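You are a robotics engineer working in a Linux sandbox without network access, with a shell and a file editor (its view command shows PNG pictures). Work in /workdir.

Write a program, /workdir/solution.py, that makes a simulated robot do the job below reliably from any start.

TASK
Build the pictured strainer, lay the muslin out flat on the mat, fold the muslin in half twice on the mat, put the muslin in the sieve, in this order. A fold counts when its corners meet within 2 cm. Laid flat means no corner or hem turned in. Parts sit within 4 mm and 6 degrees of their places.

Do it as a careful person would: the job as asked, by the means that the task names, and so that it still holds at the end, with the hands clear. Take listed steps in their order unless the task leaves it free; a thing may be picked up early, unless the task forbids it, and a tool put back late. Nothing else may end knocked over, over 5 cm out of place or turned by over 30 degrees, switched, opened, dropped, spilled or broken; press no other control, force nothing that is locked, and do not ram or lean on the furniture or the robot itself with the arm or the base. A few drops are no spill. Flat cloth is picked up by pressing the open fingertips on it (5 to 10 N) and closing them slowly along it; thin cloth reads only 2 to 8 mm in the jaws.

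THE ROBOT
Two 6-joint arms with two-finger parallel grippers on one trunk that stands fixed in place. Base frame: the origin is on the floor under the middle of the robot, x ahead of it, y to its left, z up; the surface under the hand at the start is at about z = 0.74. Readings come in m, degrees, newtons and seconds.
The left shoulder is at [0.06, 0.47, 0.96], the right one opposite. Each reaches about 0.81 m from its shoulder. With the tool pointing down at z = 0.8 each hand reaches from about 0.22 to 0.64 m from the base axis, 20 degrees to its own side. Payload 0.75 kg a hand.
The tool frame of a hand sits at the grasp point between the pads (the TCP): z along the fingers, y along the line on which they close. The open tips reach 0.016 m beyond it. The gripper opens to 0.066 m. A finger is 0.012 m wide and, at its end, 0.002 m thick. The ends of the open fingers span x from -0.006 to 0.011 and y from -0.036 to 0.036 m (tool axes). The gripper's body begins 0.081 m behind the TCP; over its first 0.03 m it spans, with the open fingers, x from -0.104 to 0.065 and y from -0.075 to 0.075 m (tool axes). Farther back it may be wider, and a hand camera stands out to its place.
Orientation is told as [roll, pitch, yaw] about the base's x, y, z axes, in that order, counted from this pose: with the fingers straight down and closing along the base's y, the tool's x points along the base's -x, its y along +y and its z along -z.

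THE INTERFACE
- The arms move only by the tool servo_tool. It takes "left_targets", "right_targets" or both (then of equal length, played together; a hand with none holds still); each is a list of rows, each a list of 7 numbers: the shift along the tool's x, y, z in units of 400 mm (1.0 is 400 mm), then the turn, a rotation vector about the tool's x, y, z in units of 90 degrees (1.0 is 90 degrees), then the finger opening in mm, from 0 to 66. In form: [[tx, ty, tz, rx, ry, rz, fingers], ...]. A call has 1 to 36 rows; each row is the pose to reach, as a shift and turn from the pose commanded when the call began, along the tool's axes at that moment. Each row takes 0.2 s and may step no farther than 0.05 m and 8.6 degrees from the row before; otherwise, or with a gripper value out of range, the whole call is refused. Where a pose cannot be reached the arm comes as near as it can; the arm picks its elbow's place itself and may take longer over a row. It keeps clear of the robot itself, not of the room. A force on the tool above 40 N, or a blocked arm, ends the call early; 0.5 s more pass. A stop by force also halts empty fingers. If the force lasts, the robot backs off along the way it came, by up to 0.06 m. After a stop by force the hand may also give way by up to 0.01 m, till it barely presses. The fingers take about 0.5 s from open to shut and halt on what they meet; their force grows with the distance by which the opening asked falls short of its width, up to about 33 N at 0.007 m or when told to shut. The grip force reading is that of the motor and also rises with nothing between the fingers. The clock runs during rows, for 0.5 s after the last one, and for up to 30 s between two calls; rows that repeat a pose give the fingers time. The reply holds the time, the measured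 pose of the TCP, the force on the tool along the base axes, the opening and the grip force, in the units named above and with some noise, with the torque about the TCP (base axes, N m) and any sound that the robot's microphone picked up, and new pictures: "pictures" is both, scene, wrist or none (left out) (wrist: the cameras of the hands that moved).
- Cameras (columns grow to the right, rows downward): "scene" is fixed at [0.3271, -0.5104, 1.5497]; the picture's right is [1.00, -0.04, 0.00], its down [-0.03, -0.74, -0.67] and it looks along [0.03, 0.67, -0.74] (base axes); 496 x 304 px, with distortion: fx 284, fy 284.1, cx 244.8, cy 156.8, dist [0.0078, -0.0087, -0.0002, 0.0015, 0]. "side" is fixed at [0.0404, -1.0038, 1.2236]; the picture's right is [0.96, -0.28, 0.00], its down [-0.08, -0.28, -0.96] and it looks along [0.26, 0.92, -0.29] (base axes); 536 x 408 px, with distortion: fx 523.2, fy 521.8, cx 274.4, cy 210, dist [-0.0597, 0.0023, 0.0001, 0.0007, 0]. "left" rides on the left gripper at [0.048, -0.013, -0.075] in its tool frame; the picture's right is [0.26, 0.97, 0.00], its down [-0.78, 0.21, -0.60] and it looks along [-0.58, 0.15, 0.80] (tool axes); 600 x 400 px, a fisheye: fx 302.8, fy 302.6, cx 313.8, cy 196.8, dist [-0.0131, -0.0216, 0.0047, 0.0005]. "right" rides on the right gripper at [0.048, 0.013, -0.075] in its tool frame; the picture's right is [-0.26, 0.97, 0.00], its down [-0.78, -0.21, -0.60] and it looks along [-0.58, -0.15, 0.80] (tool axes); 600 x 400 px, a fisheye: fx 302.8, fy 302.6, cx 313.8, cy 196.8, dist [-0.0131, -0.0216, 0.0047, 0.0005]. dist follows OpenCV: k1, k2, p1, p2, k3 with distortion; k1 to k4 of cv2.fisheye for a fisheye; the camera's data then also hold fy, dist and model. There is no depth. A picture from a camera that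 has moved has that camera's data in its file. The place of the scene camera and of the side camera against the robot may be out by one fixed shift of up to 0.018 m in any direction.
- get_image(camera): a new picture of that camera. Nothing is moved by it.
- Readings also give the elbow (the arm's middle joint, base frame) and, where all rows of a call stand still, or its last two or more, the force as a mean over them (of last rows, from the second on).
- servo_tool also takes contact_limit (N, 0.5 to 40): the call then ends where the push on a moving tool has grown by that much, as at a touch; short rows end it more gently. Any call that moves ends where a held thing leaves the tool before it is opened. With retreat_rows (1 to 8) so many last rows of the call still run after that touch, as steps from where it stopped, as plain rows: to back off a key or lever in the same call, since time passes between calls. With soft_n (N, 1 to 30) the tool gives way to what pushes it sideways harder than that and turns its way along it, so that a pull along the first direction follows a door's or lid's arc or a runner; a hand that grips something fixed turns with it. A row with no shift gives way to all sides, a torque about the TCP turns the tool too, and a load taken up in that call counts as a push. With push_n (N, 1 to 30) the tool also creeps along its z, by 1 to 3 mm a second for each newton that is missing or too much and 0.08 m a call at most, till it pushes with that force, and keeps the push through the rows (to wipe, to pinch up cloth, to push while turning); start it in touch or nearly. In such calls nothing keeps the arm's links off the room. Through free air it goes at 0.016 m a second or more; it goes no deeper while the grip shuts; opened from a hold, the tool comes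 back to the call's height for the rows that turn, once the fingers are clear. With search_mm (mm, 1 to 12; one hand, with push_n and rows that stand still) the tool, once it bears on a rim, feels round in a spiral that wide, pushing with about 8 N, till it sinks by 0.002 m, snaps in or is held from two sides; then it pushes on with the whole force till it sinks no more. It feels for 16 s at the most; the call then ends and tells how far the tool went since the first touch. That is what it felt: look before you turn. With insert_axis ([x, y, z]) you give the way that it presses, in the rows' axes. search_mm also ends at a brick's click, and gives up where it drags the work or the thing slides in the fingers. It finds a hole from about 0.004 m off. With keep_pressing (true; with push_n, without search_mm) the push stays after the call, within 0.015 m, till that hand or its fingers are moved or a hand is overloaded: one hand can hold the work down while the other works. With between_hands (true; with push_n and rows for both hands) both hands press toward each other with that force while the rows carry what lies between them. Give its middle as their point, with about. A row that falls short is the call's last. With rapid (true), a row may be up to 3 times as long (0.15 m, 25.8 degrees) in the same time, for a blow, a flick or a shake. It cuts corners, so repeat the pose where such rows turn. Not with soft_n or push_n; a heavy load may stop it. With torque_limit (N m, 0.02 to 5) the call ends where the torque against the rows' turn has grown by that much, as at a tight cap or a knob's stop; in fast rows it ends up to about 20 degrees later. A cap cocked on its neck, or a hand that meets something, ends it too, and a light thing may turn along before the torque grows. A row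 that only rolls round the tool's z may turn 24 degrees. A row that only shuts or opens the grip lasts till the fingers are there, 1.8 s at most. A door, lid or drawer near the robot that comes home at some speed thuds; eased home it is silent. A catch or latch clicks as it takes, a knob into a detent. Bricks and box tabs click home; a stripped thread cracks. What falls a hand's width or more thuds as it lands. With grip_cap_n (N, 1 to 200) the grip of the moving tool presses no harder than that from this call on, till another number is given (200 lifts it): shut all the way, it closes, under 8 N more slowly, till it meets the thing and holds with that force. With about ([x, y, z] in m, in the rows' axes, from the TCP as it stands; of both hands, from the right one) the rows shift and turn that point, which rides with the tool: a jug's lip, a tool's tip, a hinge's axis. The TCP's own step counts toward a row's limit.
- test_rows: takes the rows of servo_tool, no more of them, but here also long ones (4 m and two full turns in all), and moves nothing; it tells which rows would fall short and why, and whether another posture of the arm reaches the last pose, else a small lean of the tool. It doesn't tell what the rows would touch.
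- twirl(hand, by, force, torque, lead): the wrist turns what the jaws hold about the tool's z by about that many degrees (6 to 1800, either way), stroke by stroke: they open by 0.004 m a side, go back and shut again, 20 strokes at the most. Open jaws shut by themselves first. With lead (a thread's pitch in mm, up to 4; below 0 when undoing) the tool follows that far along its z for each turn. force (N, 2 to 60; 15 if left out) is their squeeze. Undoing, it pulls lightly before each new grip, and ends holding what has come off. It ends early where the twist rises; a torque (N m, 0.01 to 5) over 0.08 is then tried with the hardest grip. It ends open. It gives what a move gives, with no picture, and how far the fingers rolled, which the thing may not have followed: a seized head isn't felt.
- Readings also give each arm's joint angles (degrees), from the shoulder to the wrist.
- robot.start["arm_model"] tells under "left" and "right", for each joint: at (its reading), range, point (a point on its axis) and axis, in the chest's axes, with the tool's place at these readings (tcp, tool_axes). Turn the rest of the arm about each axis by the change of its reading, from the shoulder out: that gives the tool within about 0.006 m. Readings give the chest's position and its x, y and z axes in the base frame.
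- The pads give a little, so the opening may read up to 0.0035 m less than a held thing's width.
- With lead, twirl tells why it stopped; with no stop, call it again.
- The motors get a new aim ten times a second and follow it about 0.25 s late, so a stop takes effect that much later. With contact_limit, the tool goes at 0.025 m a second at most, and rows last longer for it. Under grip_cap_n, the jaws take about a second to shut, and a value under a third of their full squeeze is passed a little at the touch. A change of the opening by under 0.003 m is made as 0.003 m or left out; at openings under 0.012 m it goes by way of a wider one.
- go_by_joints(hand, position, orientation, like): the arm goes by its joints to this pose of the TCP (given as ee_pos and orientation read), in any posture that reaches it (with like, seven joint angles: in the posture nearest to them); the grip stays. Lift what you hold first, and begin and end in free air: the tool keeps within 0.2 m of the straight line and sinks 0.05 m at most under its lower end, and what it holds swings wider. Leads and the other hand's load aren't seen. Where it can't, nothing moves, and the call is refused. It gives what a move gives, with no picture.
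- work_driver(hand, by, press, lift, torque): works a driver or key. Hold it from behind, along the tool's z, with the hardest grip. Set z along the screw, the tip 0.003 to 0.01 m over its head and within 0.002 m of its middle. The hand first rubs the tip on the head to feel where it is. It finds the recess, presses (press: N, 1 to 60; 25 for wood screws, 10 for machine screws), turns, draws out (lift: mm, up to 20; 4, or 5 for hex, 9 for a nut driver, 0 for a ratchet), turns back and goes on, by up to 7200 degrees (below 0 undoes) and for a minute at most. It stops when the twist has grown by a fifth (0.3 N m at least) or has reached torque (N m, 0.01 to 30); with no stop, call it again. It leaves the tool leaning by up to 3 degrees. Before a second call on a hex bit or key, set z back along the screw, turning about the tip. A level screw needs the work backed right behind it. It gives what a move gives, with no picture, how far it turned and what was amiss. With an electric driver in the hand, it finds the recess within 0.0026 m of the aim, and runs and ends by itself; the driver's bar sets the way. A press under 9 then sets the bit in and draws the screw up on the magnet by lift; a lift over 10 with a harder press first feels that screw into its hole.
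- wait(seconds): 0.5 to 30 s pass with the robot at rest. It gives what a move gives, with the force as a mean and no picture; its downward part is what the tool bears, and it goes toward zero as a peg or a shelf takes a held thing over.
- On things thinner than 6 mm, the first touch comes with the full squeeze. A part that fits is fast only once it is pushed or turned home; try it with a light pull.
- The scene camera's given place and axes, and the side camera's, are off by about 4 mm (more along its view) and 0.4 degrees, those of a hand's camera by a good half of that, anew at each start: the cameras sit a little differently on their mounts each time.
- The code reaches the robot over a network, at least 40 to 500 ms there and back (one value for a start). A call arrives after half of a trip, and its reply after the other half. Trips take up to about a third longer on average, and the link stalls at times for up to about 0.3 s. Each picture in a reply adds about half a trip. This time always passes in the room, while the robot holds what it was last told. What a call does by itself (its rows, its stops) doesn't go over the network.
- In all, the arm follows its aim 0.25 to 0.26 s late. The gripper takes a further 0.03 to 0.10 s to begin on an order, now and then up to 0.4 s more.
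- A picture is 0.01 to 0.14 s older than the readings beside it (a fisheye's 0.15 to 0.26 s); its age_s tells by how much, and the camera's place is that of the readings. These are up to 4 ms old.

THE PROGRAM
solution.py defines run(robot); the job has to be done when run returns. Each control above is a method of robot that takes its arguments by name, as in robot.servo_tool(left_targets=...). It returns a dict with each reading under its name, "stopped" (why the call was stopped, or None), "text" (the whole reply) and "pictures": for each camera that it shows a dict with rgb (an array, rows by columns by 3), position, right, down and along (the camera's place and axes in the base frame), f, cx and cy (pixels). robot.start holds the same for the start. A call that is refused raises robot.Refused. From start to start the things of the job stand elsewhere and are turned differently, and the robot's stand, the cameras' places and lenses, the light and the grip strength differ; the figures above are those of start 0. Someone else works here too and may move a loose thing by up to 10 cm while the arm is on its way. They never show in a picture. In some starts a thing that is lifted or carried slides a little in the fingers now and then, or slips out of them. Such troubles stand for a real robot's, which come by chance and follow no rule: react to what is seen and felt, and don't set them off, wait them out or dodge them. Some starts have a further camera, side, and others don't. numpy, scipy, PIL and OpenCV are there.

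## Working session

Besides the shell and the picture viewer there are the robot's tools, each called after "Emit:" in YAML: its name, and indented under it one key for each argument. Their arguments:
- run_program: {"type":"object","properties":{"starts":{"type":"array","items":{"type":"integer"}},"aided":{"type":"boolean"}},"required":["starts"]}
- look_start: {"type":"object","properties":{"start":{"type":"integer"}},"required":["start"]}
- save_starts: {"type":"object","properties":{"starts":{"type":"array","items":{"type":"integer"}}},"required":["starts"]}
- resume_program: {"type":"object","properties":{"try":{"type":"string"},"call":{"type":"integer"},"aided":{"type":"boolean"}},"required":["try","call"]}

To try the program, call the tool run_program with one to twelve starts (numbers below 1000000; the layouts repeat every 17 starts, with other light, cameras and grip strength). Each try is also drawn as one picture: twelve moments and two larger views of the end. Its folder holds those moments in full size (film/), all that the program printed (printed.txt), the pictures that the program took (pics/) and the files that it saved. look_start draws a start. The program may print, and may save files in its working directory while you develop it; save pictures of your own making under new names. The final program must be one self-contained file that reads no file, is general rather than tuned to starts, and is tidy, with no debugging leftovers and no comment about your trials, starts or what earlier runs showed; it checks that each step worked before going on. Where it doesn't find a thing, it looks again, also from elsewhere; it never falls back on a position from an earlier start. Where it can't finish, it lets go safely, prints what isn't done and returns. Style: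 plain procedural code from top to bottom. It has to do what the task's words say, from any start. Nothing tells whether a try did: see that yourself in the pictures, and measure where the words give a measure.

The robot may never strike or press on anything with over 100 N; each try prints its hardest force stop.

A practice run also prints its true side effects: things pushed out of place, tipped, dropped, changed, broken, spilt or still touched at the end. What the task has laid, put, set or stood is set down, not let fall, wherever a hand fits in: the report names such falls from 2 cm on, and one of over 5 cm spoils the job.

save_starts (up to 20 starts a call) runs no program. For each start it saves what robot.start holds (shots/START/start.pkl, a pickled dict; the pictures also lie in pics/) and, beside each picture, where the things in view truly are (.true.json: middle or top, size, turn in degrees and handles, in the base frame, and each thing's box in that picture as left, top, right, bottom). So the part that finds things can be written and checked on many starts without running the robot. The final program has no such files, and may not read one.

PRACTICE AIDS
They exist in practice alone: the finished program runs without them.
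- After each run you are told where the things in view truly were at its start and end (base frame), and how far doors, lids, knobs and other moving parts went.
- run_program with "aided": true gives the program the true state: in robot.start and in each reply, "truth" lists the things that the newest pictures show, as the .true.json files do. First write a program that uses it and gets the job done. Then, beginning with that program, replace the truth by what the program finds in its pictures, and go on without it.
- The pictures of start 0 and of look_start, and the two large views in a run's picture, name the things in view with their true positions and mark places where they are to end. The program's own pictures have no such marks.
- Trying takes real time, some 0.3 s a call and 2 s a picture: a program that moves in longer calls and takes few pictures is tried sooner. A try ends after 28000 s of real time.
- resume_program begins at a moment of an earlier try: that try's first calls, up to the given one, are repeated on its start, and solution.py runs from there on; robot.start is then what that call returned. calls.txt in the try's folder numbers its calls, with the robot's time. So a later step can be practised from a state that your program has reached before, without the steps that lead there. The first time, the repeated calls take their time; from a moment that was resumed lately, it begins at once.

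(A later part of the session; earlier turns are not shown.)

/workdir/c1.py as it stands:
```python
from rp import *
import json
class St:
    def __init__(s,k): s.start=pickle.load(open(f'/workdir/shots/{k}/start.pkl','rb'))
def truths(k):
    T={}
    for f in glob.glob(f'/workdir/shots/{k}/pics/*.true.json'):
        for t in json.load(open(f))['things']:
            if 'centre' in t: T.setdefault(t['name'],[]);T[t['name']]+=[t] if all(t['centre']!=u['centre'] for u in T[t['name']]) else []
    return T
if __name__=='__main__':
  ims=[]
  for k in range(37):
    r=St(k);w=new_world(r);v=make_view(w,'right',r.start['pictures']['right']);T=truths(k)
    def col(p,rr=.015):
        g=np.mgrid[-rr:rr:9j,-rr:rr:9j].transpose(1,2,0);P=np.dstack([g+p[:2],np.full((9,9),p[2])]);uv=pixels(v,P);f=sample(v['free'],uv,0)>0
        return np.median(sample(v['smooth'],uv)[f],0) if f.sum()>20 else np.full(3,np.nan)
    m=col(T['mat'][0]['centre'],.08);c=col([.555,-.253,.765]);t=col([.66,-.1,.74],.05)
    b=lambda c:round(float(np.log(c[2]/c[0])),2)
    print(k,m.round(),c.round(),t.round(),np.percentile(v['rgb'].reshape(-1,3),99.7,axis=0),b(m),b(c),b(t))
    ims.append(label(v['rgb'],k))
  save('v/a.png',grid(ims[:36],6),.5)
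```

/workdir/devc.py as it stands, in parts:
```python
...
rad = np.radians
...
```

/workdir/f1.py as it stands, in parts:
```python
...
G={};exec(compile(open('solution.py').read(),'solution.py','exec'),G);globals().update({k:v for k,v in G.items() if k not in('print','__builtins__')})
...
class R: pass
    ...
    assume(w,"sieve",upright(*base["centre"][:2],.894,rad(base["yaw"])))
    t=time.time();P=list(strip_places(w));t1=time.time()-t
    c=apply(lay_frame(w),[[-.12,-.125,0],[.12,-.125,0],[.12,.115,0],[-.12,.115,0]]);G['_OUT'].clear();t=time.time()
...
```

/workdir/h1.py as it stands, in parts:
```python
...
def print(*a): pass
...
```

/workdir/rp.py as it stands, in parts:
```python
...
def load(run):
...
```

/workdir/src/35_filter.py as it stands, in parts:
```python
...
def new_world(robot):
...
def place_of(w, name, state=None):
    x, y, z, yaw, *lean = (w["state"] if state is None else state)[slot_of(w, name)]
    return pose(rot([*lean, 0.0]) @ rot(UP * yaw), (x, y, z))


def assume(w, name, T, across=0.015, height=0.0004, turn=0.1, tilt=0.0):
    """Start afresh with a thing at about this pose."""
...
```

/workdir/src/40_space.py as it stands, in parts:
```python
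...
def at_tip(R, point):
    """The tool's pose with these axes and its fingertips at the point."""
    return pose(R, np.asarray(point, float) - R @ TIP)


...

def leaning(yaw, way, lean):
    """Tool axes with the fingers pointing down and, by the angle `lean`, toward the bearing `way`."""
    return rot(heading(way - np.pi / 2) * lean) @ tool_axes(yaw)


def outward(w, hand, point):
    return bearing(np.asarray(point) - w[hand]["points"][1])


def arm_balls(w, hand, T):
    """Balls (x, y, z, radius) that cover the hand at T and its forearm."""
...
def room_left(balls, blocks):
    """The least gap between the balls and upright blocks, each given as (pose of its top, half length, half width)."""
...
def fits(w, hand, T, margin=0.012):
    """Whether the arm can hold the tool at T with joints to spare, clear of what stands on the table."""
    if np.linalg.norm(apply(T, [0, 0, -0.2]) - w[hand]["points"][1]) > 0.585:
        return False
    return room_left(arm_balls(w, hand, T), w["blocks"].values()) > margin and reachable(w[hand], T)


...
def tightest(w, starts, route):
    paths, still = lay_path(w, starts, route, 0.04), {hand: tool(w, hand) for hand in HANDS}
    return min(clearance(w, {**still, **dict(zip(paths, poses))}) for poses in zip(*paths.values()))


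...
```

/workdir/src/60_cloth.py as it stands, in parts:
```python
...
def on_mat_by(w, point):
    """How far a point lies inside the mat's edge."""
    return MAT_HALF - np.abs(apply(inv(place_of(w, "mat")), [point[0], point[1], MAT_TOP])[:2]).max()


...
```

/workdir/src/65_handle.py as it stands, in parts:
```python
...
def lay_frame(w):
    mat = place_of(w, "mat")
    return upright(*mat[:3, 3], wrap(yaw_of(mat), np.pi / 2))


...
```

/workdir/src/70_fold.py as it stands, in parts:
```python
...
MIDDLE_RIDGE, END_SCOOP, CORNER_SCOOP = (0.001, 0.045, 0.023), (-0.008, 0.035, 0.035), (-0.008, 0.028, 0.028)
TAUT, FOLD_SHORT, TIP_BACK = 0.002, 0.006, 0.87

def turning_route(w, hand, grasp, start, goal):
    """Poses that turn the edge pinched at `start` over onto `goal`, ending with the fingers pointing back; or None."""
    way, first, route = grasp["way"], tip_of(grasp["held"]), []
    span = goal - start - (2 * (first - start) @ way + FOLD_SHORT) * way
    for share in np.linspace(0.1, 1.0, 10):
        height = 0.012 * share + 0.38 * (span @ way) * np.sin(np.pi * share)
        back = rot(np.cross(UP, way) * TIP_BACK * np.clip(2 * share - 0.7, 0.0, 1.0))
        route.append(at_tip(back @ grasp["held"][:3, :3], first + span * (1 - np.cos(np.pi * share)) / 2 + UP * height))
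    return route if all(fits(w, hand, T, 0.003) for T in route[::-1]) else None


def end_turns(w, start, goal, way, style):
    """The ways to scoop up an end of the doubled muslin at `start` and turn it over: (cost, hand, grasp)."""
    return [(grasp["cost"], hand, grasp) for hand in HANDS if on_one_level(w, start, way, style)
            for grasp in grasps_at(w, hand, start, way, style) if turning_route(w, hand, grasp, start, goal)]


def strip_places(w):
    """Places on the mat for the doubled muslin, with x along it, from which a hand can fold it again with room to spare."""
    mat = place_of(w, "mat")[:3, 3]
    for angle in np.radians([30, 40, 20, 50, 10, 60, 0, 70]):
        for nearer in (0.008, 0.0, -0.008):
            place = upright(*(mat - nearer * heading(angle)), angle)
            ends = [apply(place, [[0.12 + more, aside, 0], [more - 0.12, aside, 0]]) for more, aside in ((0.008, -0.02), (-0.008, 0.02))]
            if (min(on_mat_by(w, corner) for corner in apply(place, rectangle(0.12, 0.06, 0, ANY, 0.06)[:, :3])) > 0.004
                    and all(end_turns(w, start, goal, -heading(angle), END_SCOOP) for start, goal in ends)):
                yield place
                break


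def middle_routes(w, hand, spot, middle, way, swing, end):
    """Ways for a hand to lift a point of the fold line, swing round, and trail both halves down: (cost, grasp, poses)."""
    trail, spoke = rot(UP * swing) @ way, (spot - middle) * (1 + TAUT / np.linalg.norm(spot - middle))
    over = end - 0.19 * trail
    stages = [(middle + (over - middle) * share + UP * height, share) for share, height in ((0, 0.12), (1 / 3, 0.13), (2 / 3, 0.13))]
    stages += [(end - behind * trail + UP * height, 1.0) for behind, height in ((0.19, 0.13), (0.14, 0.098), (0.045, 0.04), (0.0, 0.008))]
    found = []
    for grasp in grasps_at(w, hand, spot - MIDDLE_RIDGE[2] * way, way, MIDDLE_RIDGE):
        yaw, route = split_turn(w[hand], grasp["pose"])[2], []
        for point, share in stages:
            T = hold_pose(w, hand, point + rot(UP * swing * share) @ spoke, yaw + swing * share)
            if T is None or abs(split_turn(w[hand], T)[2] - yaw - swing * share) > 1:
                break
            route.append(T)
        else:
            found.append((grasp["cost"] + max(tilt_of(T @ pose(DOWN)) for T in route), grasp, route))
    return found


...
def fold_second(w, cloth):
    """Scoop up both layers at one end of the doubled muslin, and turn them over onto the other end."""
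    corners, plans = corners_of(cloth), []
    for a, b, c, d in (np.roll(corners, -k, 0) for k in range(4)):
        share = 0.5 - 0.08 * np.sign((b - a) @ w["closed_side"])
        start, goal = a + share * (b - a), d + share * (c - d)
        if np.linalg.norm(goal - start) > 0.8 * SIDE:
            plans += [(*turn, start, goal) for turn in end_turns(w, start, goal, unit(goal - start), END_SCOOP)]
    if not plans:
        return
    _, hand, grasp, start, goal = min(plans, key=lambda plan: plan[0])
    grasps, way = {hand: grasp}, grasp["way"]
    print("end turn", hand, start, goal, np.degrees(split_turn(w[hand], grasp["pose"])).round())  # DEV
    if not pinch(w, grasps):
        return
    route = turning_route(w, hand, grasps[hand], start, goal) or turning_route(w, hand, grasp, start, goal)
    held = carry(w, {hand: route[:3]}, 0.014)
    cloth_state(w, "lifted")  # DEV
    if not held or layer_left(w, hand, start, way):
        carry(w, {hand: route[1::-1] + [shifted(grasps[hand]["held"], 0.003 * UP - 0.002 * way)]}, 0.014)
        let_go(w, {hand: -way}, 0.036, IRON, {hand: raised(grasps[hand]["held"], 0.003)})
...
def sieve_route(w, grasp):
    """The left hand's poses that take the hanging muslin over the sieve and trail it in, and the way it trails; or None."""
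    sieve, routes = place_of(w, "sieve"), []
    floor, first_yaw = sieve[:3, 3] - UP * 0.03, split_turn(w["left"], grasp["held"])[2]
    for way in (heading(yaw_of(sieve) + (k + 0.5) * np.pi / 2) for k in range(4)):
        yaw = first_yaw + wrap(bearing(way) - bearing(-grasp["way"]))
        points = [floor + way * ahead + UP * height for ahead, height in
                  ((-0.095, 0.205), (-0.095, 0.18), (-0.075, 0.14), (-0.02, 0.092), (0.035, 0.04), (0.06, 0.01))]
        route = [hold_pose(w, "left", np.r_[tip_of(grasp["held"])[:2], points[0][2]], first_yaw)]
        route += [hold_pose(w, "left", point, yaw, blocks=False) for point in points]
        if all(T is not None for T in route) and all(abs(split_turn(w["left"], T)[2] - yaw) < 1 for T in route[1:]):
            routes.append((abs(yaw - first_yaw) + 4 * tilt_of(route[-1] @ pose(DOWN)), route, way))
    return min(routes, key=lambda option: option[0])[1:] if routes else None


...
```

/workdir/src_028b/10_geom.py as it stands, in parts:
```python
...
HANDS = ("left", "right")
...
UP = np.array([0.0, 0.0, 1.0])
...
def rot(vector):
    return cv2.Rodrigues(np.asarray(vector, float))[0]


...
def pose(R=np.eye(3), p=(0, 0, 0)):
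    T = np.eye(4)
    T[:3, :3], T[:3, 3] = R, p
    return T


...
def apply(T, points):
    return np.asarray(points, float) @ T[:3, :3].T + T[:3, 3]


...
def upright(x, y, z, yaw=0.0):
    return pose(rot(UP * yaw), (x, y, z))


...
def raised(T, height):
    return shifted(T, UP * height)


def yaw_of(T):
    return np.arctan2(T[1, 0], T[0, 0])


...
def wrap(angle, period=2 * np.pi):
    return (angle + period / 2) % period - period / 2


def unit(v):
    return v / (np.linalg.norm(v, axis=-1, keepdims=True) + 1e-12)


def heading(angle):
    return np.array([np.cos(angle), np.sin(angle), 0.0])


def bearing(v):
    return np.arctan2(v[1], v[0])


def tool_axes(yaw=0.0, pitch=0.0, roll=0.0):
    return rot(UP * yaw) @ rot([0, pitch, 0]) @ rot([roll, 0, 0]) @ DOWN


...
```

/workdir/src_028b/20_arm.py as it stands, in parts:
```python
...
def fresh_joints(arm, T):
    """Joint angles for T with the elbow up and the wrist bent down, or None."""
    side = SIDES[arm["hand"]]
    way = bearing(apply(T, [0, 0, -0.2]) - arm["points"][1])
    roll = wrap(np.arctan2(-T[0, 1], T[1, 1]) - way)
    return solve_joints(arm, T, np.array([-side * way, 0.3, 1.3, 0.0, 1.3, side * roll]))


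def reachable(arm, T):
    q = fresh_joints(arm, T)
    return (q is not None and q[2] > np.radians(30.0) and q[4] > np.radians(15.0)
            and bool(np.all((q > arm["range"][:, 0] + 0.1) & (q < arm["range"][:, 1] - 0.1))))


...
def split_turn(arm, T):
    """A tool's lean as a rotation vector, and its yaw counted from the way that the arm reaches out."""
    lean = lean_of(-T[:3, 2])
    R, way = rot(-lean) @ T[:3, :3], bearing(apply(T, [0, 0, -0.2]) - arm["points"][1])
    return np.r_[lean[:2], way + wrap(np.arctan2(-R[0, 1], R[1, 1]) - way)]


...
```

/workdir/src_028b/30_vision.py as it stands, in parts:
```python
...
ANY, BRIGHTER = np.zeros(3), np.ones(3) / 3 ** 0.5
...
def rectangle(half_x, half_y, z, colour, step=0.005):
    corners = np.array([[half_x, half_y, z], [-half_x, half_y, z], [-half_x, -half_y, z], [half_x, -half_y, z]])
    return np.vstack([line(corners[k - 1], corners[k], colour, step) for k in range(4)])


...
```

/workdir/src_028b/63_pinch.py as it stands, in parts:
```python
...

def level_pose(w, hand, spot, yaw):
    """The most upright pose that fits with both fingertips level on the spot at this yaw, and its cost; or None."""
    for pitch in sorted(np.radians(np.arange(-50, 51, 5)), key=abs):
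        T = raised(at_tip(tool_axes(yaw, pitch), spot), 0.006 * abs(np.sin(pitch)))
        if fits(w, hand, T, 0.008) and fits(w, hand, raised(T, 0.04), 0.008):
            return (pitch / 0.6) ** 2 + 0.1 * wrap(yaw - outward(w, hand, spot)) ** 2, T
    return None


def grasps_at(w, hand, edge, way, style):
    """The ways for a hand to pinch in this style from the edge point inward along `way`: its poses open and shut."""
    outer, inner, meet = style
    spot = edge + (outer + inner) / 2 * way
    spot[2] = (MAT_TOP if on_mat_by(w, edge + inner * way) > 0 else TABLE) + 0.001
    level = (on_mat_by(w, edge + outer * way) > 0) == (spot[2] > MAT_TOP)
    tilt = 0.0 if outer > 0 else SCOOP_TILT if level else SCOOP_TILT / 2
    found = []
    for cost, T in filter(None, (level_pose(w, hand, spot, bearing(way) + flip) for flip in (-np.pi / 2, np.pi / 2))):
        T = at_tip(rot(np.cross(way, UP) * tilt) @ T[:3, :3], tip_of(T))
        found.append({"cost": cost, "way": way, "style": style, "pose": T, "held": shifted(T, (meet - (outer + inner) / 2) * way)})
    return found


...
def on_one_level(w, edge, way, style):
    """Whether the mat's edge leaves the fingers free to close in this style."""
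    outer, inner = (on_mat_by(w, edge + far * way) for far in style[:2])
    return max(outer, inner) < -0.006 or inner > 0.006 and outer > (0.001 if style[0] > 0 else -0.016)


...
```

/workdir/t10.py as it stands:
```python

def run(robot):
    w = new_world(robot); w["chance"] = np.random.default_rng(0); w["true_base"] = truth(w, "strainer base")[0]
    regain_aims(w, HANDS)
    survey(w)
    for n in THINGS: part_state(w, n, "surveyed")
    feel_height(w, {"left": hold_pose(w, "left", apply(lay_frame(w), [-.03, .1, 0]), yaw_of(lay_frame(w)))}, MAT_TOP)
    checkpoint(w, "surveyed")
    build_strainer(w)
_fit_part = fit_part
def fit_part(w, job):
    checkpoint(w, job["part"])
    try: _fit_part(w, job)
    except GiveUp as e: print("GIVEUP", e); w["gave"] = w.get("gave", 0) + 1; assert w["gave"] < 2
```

```bash
cd /workdir; cat > f2.py <<'EOF'
import sys;sys.argv=sys.argv[:1]+[a for a in sys.argv[1:]];ks=list(map(int,sys.argv[1:]));sys.argv=sys.argv[:1]
exec(open('f1.py').read())
def world(k):
    r=R();r.start=pickle.load(open(f'shots/{k}/start.pkl','rb'));T=truths(k);w=new_world(r);mat,base=T['mat'][0],T['strainer base'][0]
    assume(w,"mat",upright(*mat["centre"][:2],.744,wrap(rad(mat["yaw"]),np.pi/2)))
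    w["blocks"]["stand"]=(upright(*base["centre"][:2],.868,rad(base["yaw"])),.122,.096);w["blocks"]["sieve"]=(upright(*base["centre"][:2],.894,rad(base["yaw"])),.088,.088)
    assume(w,"sieve",upright(*base["centre"][:2],.894,rad(base["yaw"])));return w
def why(w,h,T,m=.003):
    d=np.linalg.norm(apply(T,[0,0,-.2])-w[h]['points'][1])
    if d>.585: return 'far%.3f'%d
    b=arm_balls(w,h,T)
    for n,bl in [('table',[]),*[(n,[b_]) for n,b_ in w['blocks'].items()]]:
        if room_left(b,bl)<m:
            if n=='table': return 'T%.3f'%room_left(b,bl) if (b[3:,2]-b[3:,3]-.74).min()<m else 'plat%.3f'%room_left(b,bl)
            return n+'%.3f'%room_left(b,bl)
    q=fresh_joints(w[h],T)
    return 'ok' if reachable(w[h],T) else 'J'+str(None if q is None else np.degrees(q).round())
if __name__=='__main__':
  F=G['fits']
  for k in ks:
    w=world(k);mat=place_of(w,'mat')[:3,3];print('start',k,mat,np.degrees(w['left']['range']).T if k==ks[0] else '')
    for a in (10,30,50,70):
        p=upright(*mat,rad(a));s,g=apply(p,[[.12,0,0],[-.12,0,0]])
        for gr in grasps_at(w,'left',s,-heading(rad(a)),END_SCOOP):
            G['fits']=lambda *a:True;r=turning_route(w,'left',gr,s,g);G['fits']=F
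            print(a,np.degrees(split_turn(w['left'],gr['pose'])).round(),[why(w,'left',T) for T in r[3::2]])
EOF
python3 f2.py 0 5 8 12
```

```text
start 0 [0.409 0.009 0.744] [[-175. -104.    2. -175. -105. -175.]
 [ 175.   70.  178.  175.  126.  175.]]
10 [-20.  -0. 101.] ['ok', 'J[ 59.  35.  89. -23.  31. 172.]', 'J[ 71.  39.  97. -72.  36. 221.]', 'plat0.003']
10 [-20.  -0. -79.] ['ok', 'ok', 'ok', 'ok']
30 [ -6.   0. 120.] ['J[ 50.  51.  54.  -1.  70. 170.]', 'J[  63.   50.   58.  -23.   69. -170.]', 'ok', 'plat-0.000']
30 [-10.  -2. -60.] ['ok', 'ok', 'ok', 'ok']
50 [ -3.   2. -40.] ['ok', 'far0.613', 'far0.657', 'far0.675']
70 [  -3.    1. -200.] ['ok', 'far0.639', 'far0.710', 'far0.733']
70 [ -3.   1. -20.] ['ok', 'far0.642', 'far0.712', 'far0.736']
start 5 [0.396 0.011 0.744] 
10 [-15.   1. 100.] ['ok', 'J[ 61.  36.  86. -24.  38. 175.]', 'J[ 74.  40.  94. -64.  43. 215.]', 'plat-0.005']
10 [-15.   1. -80.] ['ok', 'ok', 'ok', 'plat-0.005']
30 [ -6.   0. 120.] ['J[ 51.  49.  59.  -1.  67. 171.]', 'ok', 'ok', 'plat-0.013']
30 [ -6.   0. -60.] ['ok', 'ok', 'ok', 'J[ 77.  67.  46. -46.  82.  29.]']
50 [ -3.   2. -40.] ['ok', 'far0.605', 'far0.651', 'far0.669']
70 [  -3.    1. -200.] ['ok', 'far0.631', 'far0.703', 'far0.727']
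70 [ -3.   1. -20.] ['ok', 'far0.634', 'far0.706', 'far0.729']
start 8 [0.381 0.051 0.744] 
10 [ -1.   3. 100.] ['ok', 'J[ 63.  37.  83. -25.  56. 177.]', 'J[ 75.  41.  90. -51.  58. 207.]', 'plat-0.015']
10 [ -6.   3. -80.] ['ok', 'ok', 'ok', 'plat-0.015']
30 [ -2.   3. 120.] ['J[ 50.  44.  68.  -2.  68. 171.]', 'ok', 'ok', 'plat-0.018']
30 [ -2.   3. -60.] ['ok', 'ok', 'ok', 'ok']
50 [ -3.   2. -40.] ['ok', 'ok', 'far0.609', 'far0.627']
70 [  -3.    1. -200.] ['ok', 'far0.589', 'far0.660', 'far0.684']
70 [ -3.   1. -20.] ['ok', 'far0.592', 'far0.663', 'far0.687']
start 12 [0.439 0.06  0.744] 
10 [-15.   1. 100.] ['ok', 'ok', 'J[ 66.  35. 102. -71.  36. 219.]', 'J[ 70.  42. 103. -83.  40. 233.]']
10 [-15.   1. -80.] ['ok', 'ok', 'ok', 'ok']
30 [ -6.   0. 120.] ['ok', 'J[ 58.  44.  70. -24.  62. 187.]', 'ok', 'ok']
30 [ -6.   0. -60.] ['ok', 'ok', 'ok', 'ok']
50 [ -3.   2. -40.] ['ok', 'ok', 'far0.621', 'far0.637']
70 [  -3.    1. -200.] ['ok', 'far0.612', 'far0.676', 'far0.699']
70 [ -3.   1. -20.] ['ok', 'far0.615', 'far0.679', 'far0.701']
```

```bash
cd /workdir; cat > f3.py <<'EOF'
import sys;kk=list(map(int,sys.argv[1:]));sys.argv=sys.argv[:1]
from f2 import *
H=G['hold_pose']
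for k in kk:
  w=world(k);mat=place_of(w,'mat')[:3,3];print('start',k,mat,w['blocks']['stand'][0][:2,3])
  c=apply(lay_frame(w),[[-.12,-.125,0],[.12,-.125,0],[.12,.115,0],[-.12,.115,0]])
  for sh in (0,.04):
    place=upright(*mat,rad(25))@pose(p=[0,sh,0]);middles=(c+np.roll(c,-1,0))/2
    for left,right in zip(middles,np.roll(middles,2,0)):
        swing=wrap(yaw_of(place)-bearing(left-right))
        for side in (1,-1) if abs(swing)<1.7 else ():
            way,end=side*unit(np.cross(UP,left-right)),apply(place,[0,side*.055,0]);inset=.14;o=[];fail=[]
            for hand,own,other in (("left",left,right),("right",right,left)):
                def hp(w,h,p,y):
                    T=H(w,h,p,y)
                    if T is None or abs(split_turn(w[h],T)[2]-y)>1: fail.append((h[0],p.round(2).tolist(),round(np.degrees(y)),T is None))
                    return T
                G['hold_pose']=hp
                o.append(middle_routes(w,hand,own+inset*(other-own),middles.mean(0),way,swing,end))
            print(sh,round(np.degrees(swing)),side,[len(x) for x in o],[round(tightest(w,{'left':a[1]['pose'],'right':b[1]['pose']},{'left':a[2],'right':b[2]}),3) for a in o[0] for b in o[1]],fail if not all(o) else '')
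EOF
python3 f3.py 0 3 7 10
```

```text
start 0 [0.409 0.009 0.744] [0.333 0.348]
0 9 1 [2, 2] [np.float64(-0.061), np.float64(-0.016), np.float64(-0.062), np.float64(-0.04)] 
0 9 -1 [2, 2] [np.float64(-0.04), np.float64(-0.062), np.float64(-0.016), np.float64(-0.061)] 
0 -81 1 [2, 1] [np.float64(-0.004), np.float64(-0.049)] 
0 -81 -1 [2, 1] [np.float64(-0.05), np.float64(-0.004)] 
0.04 9 1 [2, 2] [np.float64(-0.061), np.float64(-0.016), np.float64(-0.062), np.float64(-0.04)] 
0.04 9 -1 [2, 2] [np.float64(-0.04), np.float64(-0.062), np.float64(-0.016), np.float64(-0.061)] 
0.04 -81 1 [2, 1] [np.float64(-0.004), np.float64(-0.049)] 
0.04 -81 -1 [2, 1] [np.float64(-0.052), np.float64(-0.004)] 
start 3 [0.428 0.028 0.744] [0.322 0.379]
0 32 1 [2, 2] [np.float64(-0.053), np.float64(-0.023), np.float64(-0.056), np.float64(-0.039)] 
0 32 -1 [2, 2] [np.float64(-0.039), np.float64(-0.056), np.float64(-0.023), np.float64(-0.053)] 
0 -58 1 [2, 1] [np.float64(-0.003), np.float64(-0.049)] 
0 -58 -1 [2, 1] [np.float64(-0.052), np.float64(-0.003)] 
0.04 32 1 [2, 2] [np.float64(-0.053), np.float64(-0.023), np.float64(-0.056), np.float64(-0.039)] 
0.04 32 -1 [2, 2] [np.float64(-0.039), np.float64(-0.056), np.float64(-0.023), np.float64(-0.053)] 
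0.04 -58 1 [2, 1] [np.float64(-0.003), np.float64(-0.052)] 
0.04 -58 -1 [2, 1] [np.float64(-0.052), np.float64(-0.003)] 
start 7 [0.42  0.081 0.744] [0.304 0.397]
0 23 1 [2, 1] [np.float64(0.004), np.float64(-0.05)] 
0 23 -1 [2, 1] [np.float64(-0.049), np.float64(-0.001)] 
0 -67 1 [2, 1] [np.float64(-0.001), np.float64(-0.052)] 
0 -67 -1 [2, 1] [np.float64(-0.052), np.float64(-0.001)] 
0.04 23 1 [2, 1] [np.float64(0.0), np.float64(-0.04)] 
0.04 23 -1 [2, 1] [np.float64(-0.051), np.float64(-0.0)] 
0.04 -67 1 [2, 1] [np.float64(-0.002), np.float64(-0.052)] 
0.04 -67 -1 [2, 1] [np.float64(-0.052), np.float64(-0.0)] 
start 10 [0.388 0.019 0.744] [0.316 0.353]
0 36 1 [2, 2] [np.float64(-0.041), np.float64(-0.01), np.float64(-0.049), np.float64(-0.045)] 
0 36 -1 [2, 2] [np.float64(-0.045), np.float64(-0.049), np.float64(-0.01), np.float64(-0.041)] 
0 -54 1 [2, 1] [np.float64(-0.003), np.float64(-0.049)] 
0 -54 -1 [2, 1] [np.float64(-0.051), np.float64(-0.003)] 
0.04 36 1 [2, 2] [np.float64(-0.041), np.float64(-0.01), np.float64(-0.049), np.float64(-0.045)] 
0.04 36 -1 [2, 2] [np.float64(-0.045), np.float64(-0.051), np.float64(-0.01), np.float64(-0.041)] 
0.04 -54 1 [2, 1] [np.float64(-0.003), np.float64(-0.049)] 
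0.04 -54 -1 [2, 1] [np.float64(-0.052), np.float64(-0.003)] 
```

```bash
cd /workdir; cat > f4.py <<'EOF'
import sys;kk=list(map(int,sys.argv[1:]));sys.argv=sys.argv[:1]
from f2 import *
for k in kk:
  w=world(k);mat=place_of(w,'mat')[:3,3];print('start',k,mat,w['blocks']['stand'][0][:2,3])
  c=apply(lay_frame(w),[[-.12,-.125,0],[.12,-.125,0],[.12,.115,0],[-.12,.115,0]])
  place=upright(*mat,rad(25))@pose(p=[0,.03,0]);middles=(c+np.roll(c,-1,0))/2
  for left,right in zip(middles,np.roll(middles,2,0)):
        swing=wrap(yaw_of(place)-bearing(left-right))
        for side in (1,) if abs(swing)<1.7 else ():
            way,end=side*unit(np.cross(UP,left-right)),apply(place,[0,side*.055,0]);inset=.14
            o=[middle_routes(w,hand,own+inset*(other-own),middles.mean(0),way,swing,end) for hand,own,other in (("left",left,right),("right",right,left))]
            a,b=max(((a,b) for a in o[0] for b in o[1]),key=lambda p:tightest(w,{'left':p[0][1]['pose'],'right':p[1][1]['pose']},{'left':p[0][2],'right':p[1][2]}))
            print('swing',np.degrees(swing).round())
            for A,B in list(zip([a[1]['pose']]+a[2],[b[1]['pose']]+b[2]))[::1]:
                x,y=arm_balls(w,'left',A),arm_balls(w,'right',B);d=np.linalg.norm(x[:,None,:3]-y[None,:,:3],axis=2)-x[:,None,3]-y[None,:,3]
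                print('  ',np.degrees(split_turn(w['left'],A)).round(),np.degrees(split_turn(w['right'],B)).round(),d.min().round(3),[int(v) for v in np.unravel_index(d.argmin(),d.shape)],round(room_left(x,w['blocks'].values()),3))
EOF
python3 f4.py 3
```

```text
start 3 [0.428 0.028 0.744] [0.322 0.379]
swing 32.0
   [ -3. -25.  -7.] [  0.  -0. 173.] -0.023 [12, 11] 0.057
   [-14. -14.  -7.] [  4.  -2. 173.] 0.028 [6, 6] 0.157
   [-21. -21.   4.] [  0.  -0. 184.] 0.027 [6, 6] 0.17
   [-25. -25.  14.] [  0.  -0. 194.] 0.036 [6, 6] 0.164
   [-28. -28.  25.] [  0.  -0. 205.] 0.049 [6, 6] 0.154
   [-17. -18.  25.] [  0.  -0. 205.] 0.039 [6, 6] 0.147
   [ 0. -0. 25.] [  0.  -0. 205.] 0.043 [6, 6] 0.094
   [ 0. -0. 25.] [  5.  -2. 205.] 0.05 [6, 6] 0.05
swing -58.0
   [ 0. -0. 83.] [ 0. -0. 83.] -0.003 [6, 8] 0.04
   [ 0. -0. 83.] [ 0. -0. 83.] -0.0 [6, 8] 0.111
   [-3. -4. 64.] [ 0. -0. 64.] 0.002 [6, 8] 0.149
   [-14. -14.  44.] [ 0. -0. 44.] 0.013 [6, 8] 0.162
   [-28. -28.  25.] [ 0. -0. 25.] 0.01 [3, 8] 0.154
   [-17. -18.  25.] [ 0. -0. 25.] 0.013 [9, 8] 0.147
   [ 0. -0. 25.] [ 0. -0. 25.] -0.0 [6, 8] 0.094
   [ 0. -0. 25.] [ 5. -2. 25.] 0.011 [6, 8] 0.05
```

```bash
cd /workdir; cat > ed.py <<'EOF'
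def sub(path, a, b, n=1):
    path='/workdir/src/'+path if '/' not in path and path[0].isdigit() else path
    s=open(path).read(); assert s.count(a)>=1, (path,a); open(path,'w').write(s.replace(a,b) if n==0 else s.replace(a,b,n))
def swap(path, name, text):
    """replace a top-level function"""
    import re
    path='/workdir/src/'+path if '/' not in path and path[0].isdigit() else path
    s=open(path).read(); m=re.search(r'^def %s\(.*?(?=\n\n\n|\n*\Z)'%name,s,re.S|re.M); assert m,name
    open(path,'w').write(s[:m.start()]+text.strip('\n')+s[m.end():])
EOF
python3 - <<'EOF'
from ed import *
sub('40_space.py','''def leaning(yaw, way, lean):
    """Tool axes with the fingers pointing down and, by the angle `lean`, toward the bearing `way`."""
    return rot(heading(way - np.pi / 2) * lean) @ tool_axes(yaw)


''','')
swap('40_space.py','hold_pose','''
def hold_pose(w, hand, point, yaw, pitch=0.0, margin=0.012):
    """The pose that fits with the fingertips at the point, leaning least from this yaw and pitch; or None."""
    way = outward(w, hand, point)
    for lean in np.radians(np.arange(0, 66, 5)):
        for turn in (0.0, np.pi, 0.8, -0.8, 2.3, -2.3) if 0 < lean < 0.55 else (0.0,):
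            T = at_tip(rot(heading(way + turn - np.pi / 2) * lean) @ tool_axes(yaw, pitch), point)
            if fits(w, hand, T, margin):
                return T
    return None''')
swap('63_pinch.py','level_pose','''
def level_pose(w, hand, spot, yaw, wrist):
    """The pose with both fingertips level on the spot that leans most nearly as `wrist` tells, and its cost; or None."""
    for pitch in sorted(np.radians(np.arange(-50, 51, 5)), key=lambda pitch: abs(pitch - wrist @ heading(yaw))):
        T = raised(at_tip(tool_axes(yaw, pitch), spot), 0.006 * abs(np.sin(pitch)))
        if fits(w, hand, T, 0.008) and fits(w, hand, raised(T, 0.04), 0.008):
            return (pitch / 0.6) ** 2 + 0.1 * wrap(yaw - outward(w, hand, spot)) ** 2, T
    return None''')
sub('63_pinch.py','def grasps_at(w, hand, edge, way, style):','def grasps_at(w, hand, edge, way, style, wrist=np.zeros(3)):')
sub('63_pinch.py','bearing(way) + flip) for flip','bearing(way) + flip, wrist) for flip')
sub('70_fold.py','hold_pose(w, "left", point, yaw, blocks=False)','hold_pose(w, "left", point, yaw, margin=-1.0)')
swap('70_fold.py','end_turns','''
def end_turns(w, start, goal):
    """The ways to scoop up an end of the doubled muslin at `start` and turn it over: (cost, hand, grasp)."""
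    way, turns = unit(goal - start), []
    for hand in HANDS if on_one_level(w, start, way, END_SCOOP) else ():
        for lean in (0.0, -0.17, -0.35, 0.17, -0.5):
            turns += [(grasp["cost"], hand, grasp)
                      for grasp in grasps_at(w, hand, start, way, END_SCOOP, lean * heading(outward(w, hand, start)))
                      if turning_route(w, hand, grasp, start, goal)]
    return turns''')
swap('70_fold.py','strip_places','''
def strip_places(w):
    """Places on the mat for the doubled muslin, with x along it, from which a hand can fold it again with room to spare."""
    mat, options = place_of(w, "mat")[:3, 3], []
    for angle in np.radians([20, 30, 40]):
        for aside in (0.0, 0.02, 0.04):
            place = upright(*mat, angle) @ pose(p=[0.0, aside, 0.0])
            room = min(on_mat_by(w, corner) for corner in apply(place, rectangle(0.12, 0.06, 0, ANY, 0.06)[:, :3]))
            costs = [min([turn[0] for turn in end_turns(w, *apply(place, [[0.12 + more, y, 0], [more - 0.12, y, 0]]))] + [9.0])
                     for more, y in ((0.008, -0.02), (-0.008, 0.015))]
            options.append((sum(costs) + 100 * max(0.012 - room, 0) - 0.5 * angle, place))
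    print("places", [round(o[0], 1) for o in options])  # DEV
    return [place for _, place in sorted(options, key=lambda option: option[0])]''')
sub('70_fold.py','end_turns(w, start, goal, unit(goal - start), END_SCOOP)]','end_turns(w, start, goal)]')
sub('70_fold.py','''    found = []
    for grasp in grasps_at(w, hand, spot - MIDDLE_RIDGE[2] * way, way, MIDDLE_RIDGE):''','''    wrist, found = unit(spoke) * (0.3 if hand == "right" else 0.0), []
    for grasp in grasps_at(w, hand, spot - MIDDLE_RIDGE[2] * way, way, MIDDLE_RIDGE, wrist):''')
sub('70_fold.py','yaw + swing * share)\n','yaw + swing * share, wrist @ heading(yaw))\n')
EOF
grep -n "leaning(" src/*.py; sed -i 's/print(k,round(mat\[.yaw.\]),.*/print(k,round(mat["yaw"]),G["_OUT"] and G["_OUT"][-1][22:].replace("array","").replace(" ",""),"%.1f %.1f"%(t1,time.time()-t),pl[19:].replace("np.float64",""))/; s/t1=time.time()-t$/t1=time.time()-t;pl=G["_OUT"][-1]/' f1.py; python3 f1.py $(seq 0 16)
```

```text
0 -74 2.3730.0[0.5-0.866-0.][([0.,-0.,106.]),([-14.,-14.,30.]),([14.,4.,106.]),([9.,-15.,30.])] 1.4 0.5 [(9.2), (9.0), (8.9), (0.0), (8.8), (8.8), (0.8), (17.7), (9.0)]
1 -87 1.4840.0[0.643-0.766-0.][([1.,-10.,3.]),([0.,-0.,40.]),([1.,-15.,3.]),([11.,-13.,40.])] 1.4 0.4 [(8.9), (8.9), (8.9), (-0.2), (-0.2), (-0.1), (0.1), (-0.2), (-0.3)]
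2 -109 1.7830.0[0.5-0.866-0.][([0.,-0.,71.]),([-7.,-7.,30.]),([14.,-5.,71.]),([9.,-15.,30.])] 1.6 0.4 [(0.1), (-0.1), (-0.0), (-0.2), (-0.2), (-0.1), (0.1), (-0.2), (-0.2)]
3 -97 1.9430.0[0.5-0.866-0.][([0.,-0.,83.]),([-7.,-7.,30.]),([15.,-2.,83.]),([9.,-15.,30.])] 1.8 0.5 [(0.3), (0.1), (0.0), (-0.0), (-0.2), (-0.2), (0.8), (0.1), (0.1)]
4 -101 1.5940.0[0.643-0.766-0.][([0.,-0.,79.]),([0.,-0.,40.]),([15.,-3.,79.]),([11.,-13.,40.])] 1.7 0.4 [(0.1), (-0.0), (0.1), (-0.2), (-0.2), (-0.2), (0.1), (-0.2), (-0.3)]
5 -77 2.0430.0[0.5-0.866-0.][([4.,-19.,13.]),([-7.,-7.,30.]),([1.,-5.,193.]),([9.,-15.,210.])] 1.2 0.5 [(9.0), (8.9), (8.9), (9.1), (8.8), (8.8), (17.7), (9.0), (17.7)]
6 -89 1.4340.0[0.643-0.766-0.][([0.,-5.,1.]),([0.,-0.,40.]),([0.,-15.,1.]),([11.,-13.,40.])] 1.3 0.4 [(8.9), (8.9), (8.9), (-0.2), (-0.2), (8.8), (0.1), (-0.3), (8.7)]
7 -88 1.7140.0[0.643-0.766-0.][([0.,-5.,2.]),([0.,-0.,40.]),([1.,-20.,2.]),([11.,-13.,40.])] 1.9 0.4 [(-0.0), (-0.1), (-0.1), (-0.2), (-0.2), (-0.1), (-0.3), (-0.3), (-0.3)]
8 -83 1.340.0[0.643-0.766-0.][([0.,-0.,7.]),([0.,-0.,40.]),([2.,-15.,7.]),([11.,-13.,40.])] 1.0 0.4 [(17.8), (17.8), (17.8), (8.8), (8.7), (8.8), (9.0), (8.7), (17.7)]
9 -97 1.6740.0[0.643-0.766-0.][([5.,-1.,83.]),([-3.,-4.,40.]),([15.,-2.,83.]),([11.,-13.,40.])] 1.8 0.4 [(0.1), (-0.0), (-0.0), (-0.1), (-0.2), (-0.2), (0.1), (-0.3), (-0.3)]
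10 -101 1.7430.0[0.5-0.866-0.][([0.,-0.,79.]),([-4.,-4.,30.]),([15.,-3.,79.]),([9.,-15.,30.])] 1.0 0.5 [(9.0), (17.8), (17.9), (8.8), (8.8), (8.7), (17.7), (9.0), (17.7)]
11 -88 2.0830.0[0.5-0.866-0.][([10.,0.,92.]),([-7.,-7.,30.]),([15.,1.,92.]),([9.,-15.,30.])] 1.8 0.5 [(0.2), (0.1), (-0.1), (-0.2), (-0.2), (-0.2), (0.3), (0.1), (-0.2)]
12 -70 2.0740.0[0.643-0.766-0.][([0.,-0.,110.]),([0.,-0.,40.]),([14.,5.,110.]),([11.,-13.,40.])] 2.1 0.6 [(0.1), (-0.0), (-0.1), (-0.1), (-0.2), (-0.2), (0.1), (-0.2), (-0.3)]
13 -98 1.9430.0[0.5-0.866-0.][([10.,-1.,82.]),([-7.,-7.,30.]),([15.,-2.,82.]),([9.,-15.,30.])] 1.3 0.5 [(9.0), (8.9), (9.0), (-0.2), (-0.2), (-0.2), (9.0), (9.0), (8.7)]
14 -69 1.9430.0[0.5-0.866-0.][([5.,-14.,21.]),([-7.,-7.,30.]),([4.,-9.,201.]),([9.,-15.,210.])] 1.5 0.5 [(9.0), (8.9), (8.9), (-0.1), (-0.2), (8.8), (0.8), (0.1), (8.7)]
15 -83 2.0530.0[0.5-0.866-0.][([2.,-20.,7.]),([-7.,-7.,30.]),([1.,-10.,187.]),([9.,-15.,210.])] 1.5 0.5 [(0.1), (8.9), (8.9), (-0.1), (-0.2), (8.8), (0.8), (0.1), (8.8)]
16 -97 1.7340.0[0.643-0.766-0.][([0.,-0.,83.]),([-3.,-4.,40.]),([15.,-2.,83.]),([11.,-13.,40.])] 1.9 0.5 [(0.2), (-0.0), (-0.0), (-0.1), (-0.2), (-0.2), (0.1), (-0.2), (-0.3)]
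```

```bash
cd /workdir; python3 - <<'EOF'
from ed import *
swap('70_fold.py','end_turns','''
def end_turns(w, start, goal):
    """The ways to scoop up an end of the doubled muslin at `start` and turn it over: (cost, hand, grasp)."""
    way, turns = unit(goal - start), []
    for hand in HANDS if on_one_level(w, start, way, END_SCOOP) else ():
        for lean in (0.0, -0.17, -0.35, 0.17, -0.5):
            for grasp in grasps_at(w, hand, start, way, END_SCOOP, lean * heading(outward(w, hand, start))):
                backs = (back for back in np.arange(0.88, 0.4, -0.07) if turning_route(w, hand, dict(grasp, back=back), start, goal))
                if back := next(backs, None):
                    turns.append((grasp["cost"] - 3 * back, hand, dict(grasp, back=back)))
    return turns''')
sub('70_fold.py','TAUT, FOLD_SHORT, TIP_BACK = 0.002, 0.006, 0.87','TAUT, FOLD_SHORT = 0.002, 0.006')
sub('70_fold.py','way) * TIP_BACK *','way) * grasp["back"] *')
sub('70_fold.py','''        for aside in (0.0, 0.02, 0.04):
            place = upright(*mat, angle) @ pose(p=[0.0, aside, 0.0])''','''        for shift in ((0.0, 0.0), (0.0, 0.025), (0.012, 0.015), (0.0, 0.045)):
            place = upright(*mat, angle) @ pose(p=[*shift, 0.0])''')
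sub('70_fold.py','print("places", [round(o[0], 1) for o in options])','print("places", np.array([o[0] for o in options]).round(1) + 5.3)')
sub('70_fold.py','np.degrees(split_turn(w[hand], grasp["pose"])).round())  # DEV','np.degrees(split_turn(w[hand], grasp["pose"])).round(), grasp["back"])  # DEV')
EOF
python3 f1.py 0 5 8 10 12 3 | cut -c1-260
```

```text
0 -74 2.2830.0[0.5-0.866-0.][([0.,-0.,106.]),([-11.,-11.,30.]),([14.,4.,106.]),([9.,-15.,30.])] 5.3 0.5 [ 0.5  0.3  0.3  0.2  0.1 -0.1 -0.1  0.1  1.   0.3  0.5  0.7]
5 -77 2.0430.0[0.5-0.866-0.][([4.,-19.,13.]),([-11.,-11.,30.]),([1.,-5.,193.]),([9.,-15.,210.])] 4.8 0.4 [ 0.7  0.8  0.3  1.2  0.4  0.3 -0.1  0.5  1.1  0.5  0.3  0.7]
8 -83 1.340.0[0.643-0.766-0.][([0.,-0.,7.]),([0.,-0.,40.]),([2.,-15.,7.]),([11.,-13.,40.])] 3.8 0.4 [ 1.2  1.5  0.4 12.   0.4  0.7 -0.1  1.4  0.4  0.2 -0.2  0.7]
10 -101 1.7630.0[0.5-0.866-0.][([0.,-0.,79.]),([-7.,-7.,30.]),([15.,-3.,79.]),([9.,-15.,30.])] 4.0 0.4 [1.1 1.2 0.4 1.8 0.3 0.6 0.1 1.1 0.7 0.8 0.3 0.8]
12 -70 2.1440.0[0.643-0.766-0.][([5.,-14.,20.]),([-3.,-4.,40.]),([5.,-14.,200.]),([11.,-13.,220.])] 5.9 0.5 [ 0.1  0.   0.1 -0.1 -0.1 -0.2 -0.1 -0.2  0.1 -0.2 -0.1 -0.2]
3 -97 1.9530.0[0.5-0.866-0.][([0.,-0.,83.]),([-10.,-11.,30.]),([15.,-2.,83.]),([9.,-15.,30.])] 5.8 0.4 [ 0.3  0.1  0.3  0.3  0.  -0.1 -0.1  0.1  0.6  0.1  0.1 -0.1]
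```

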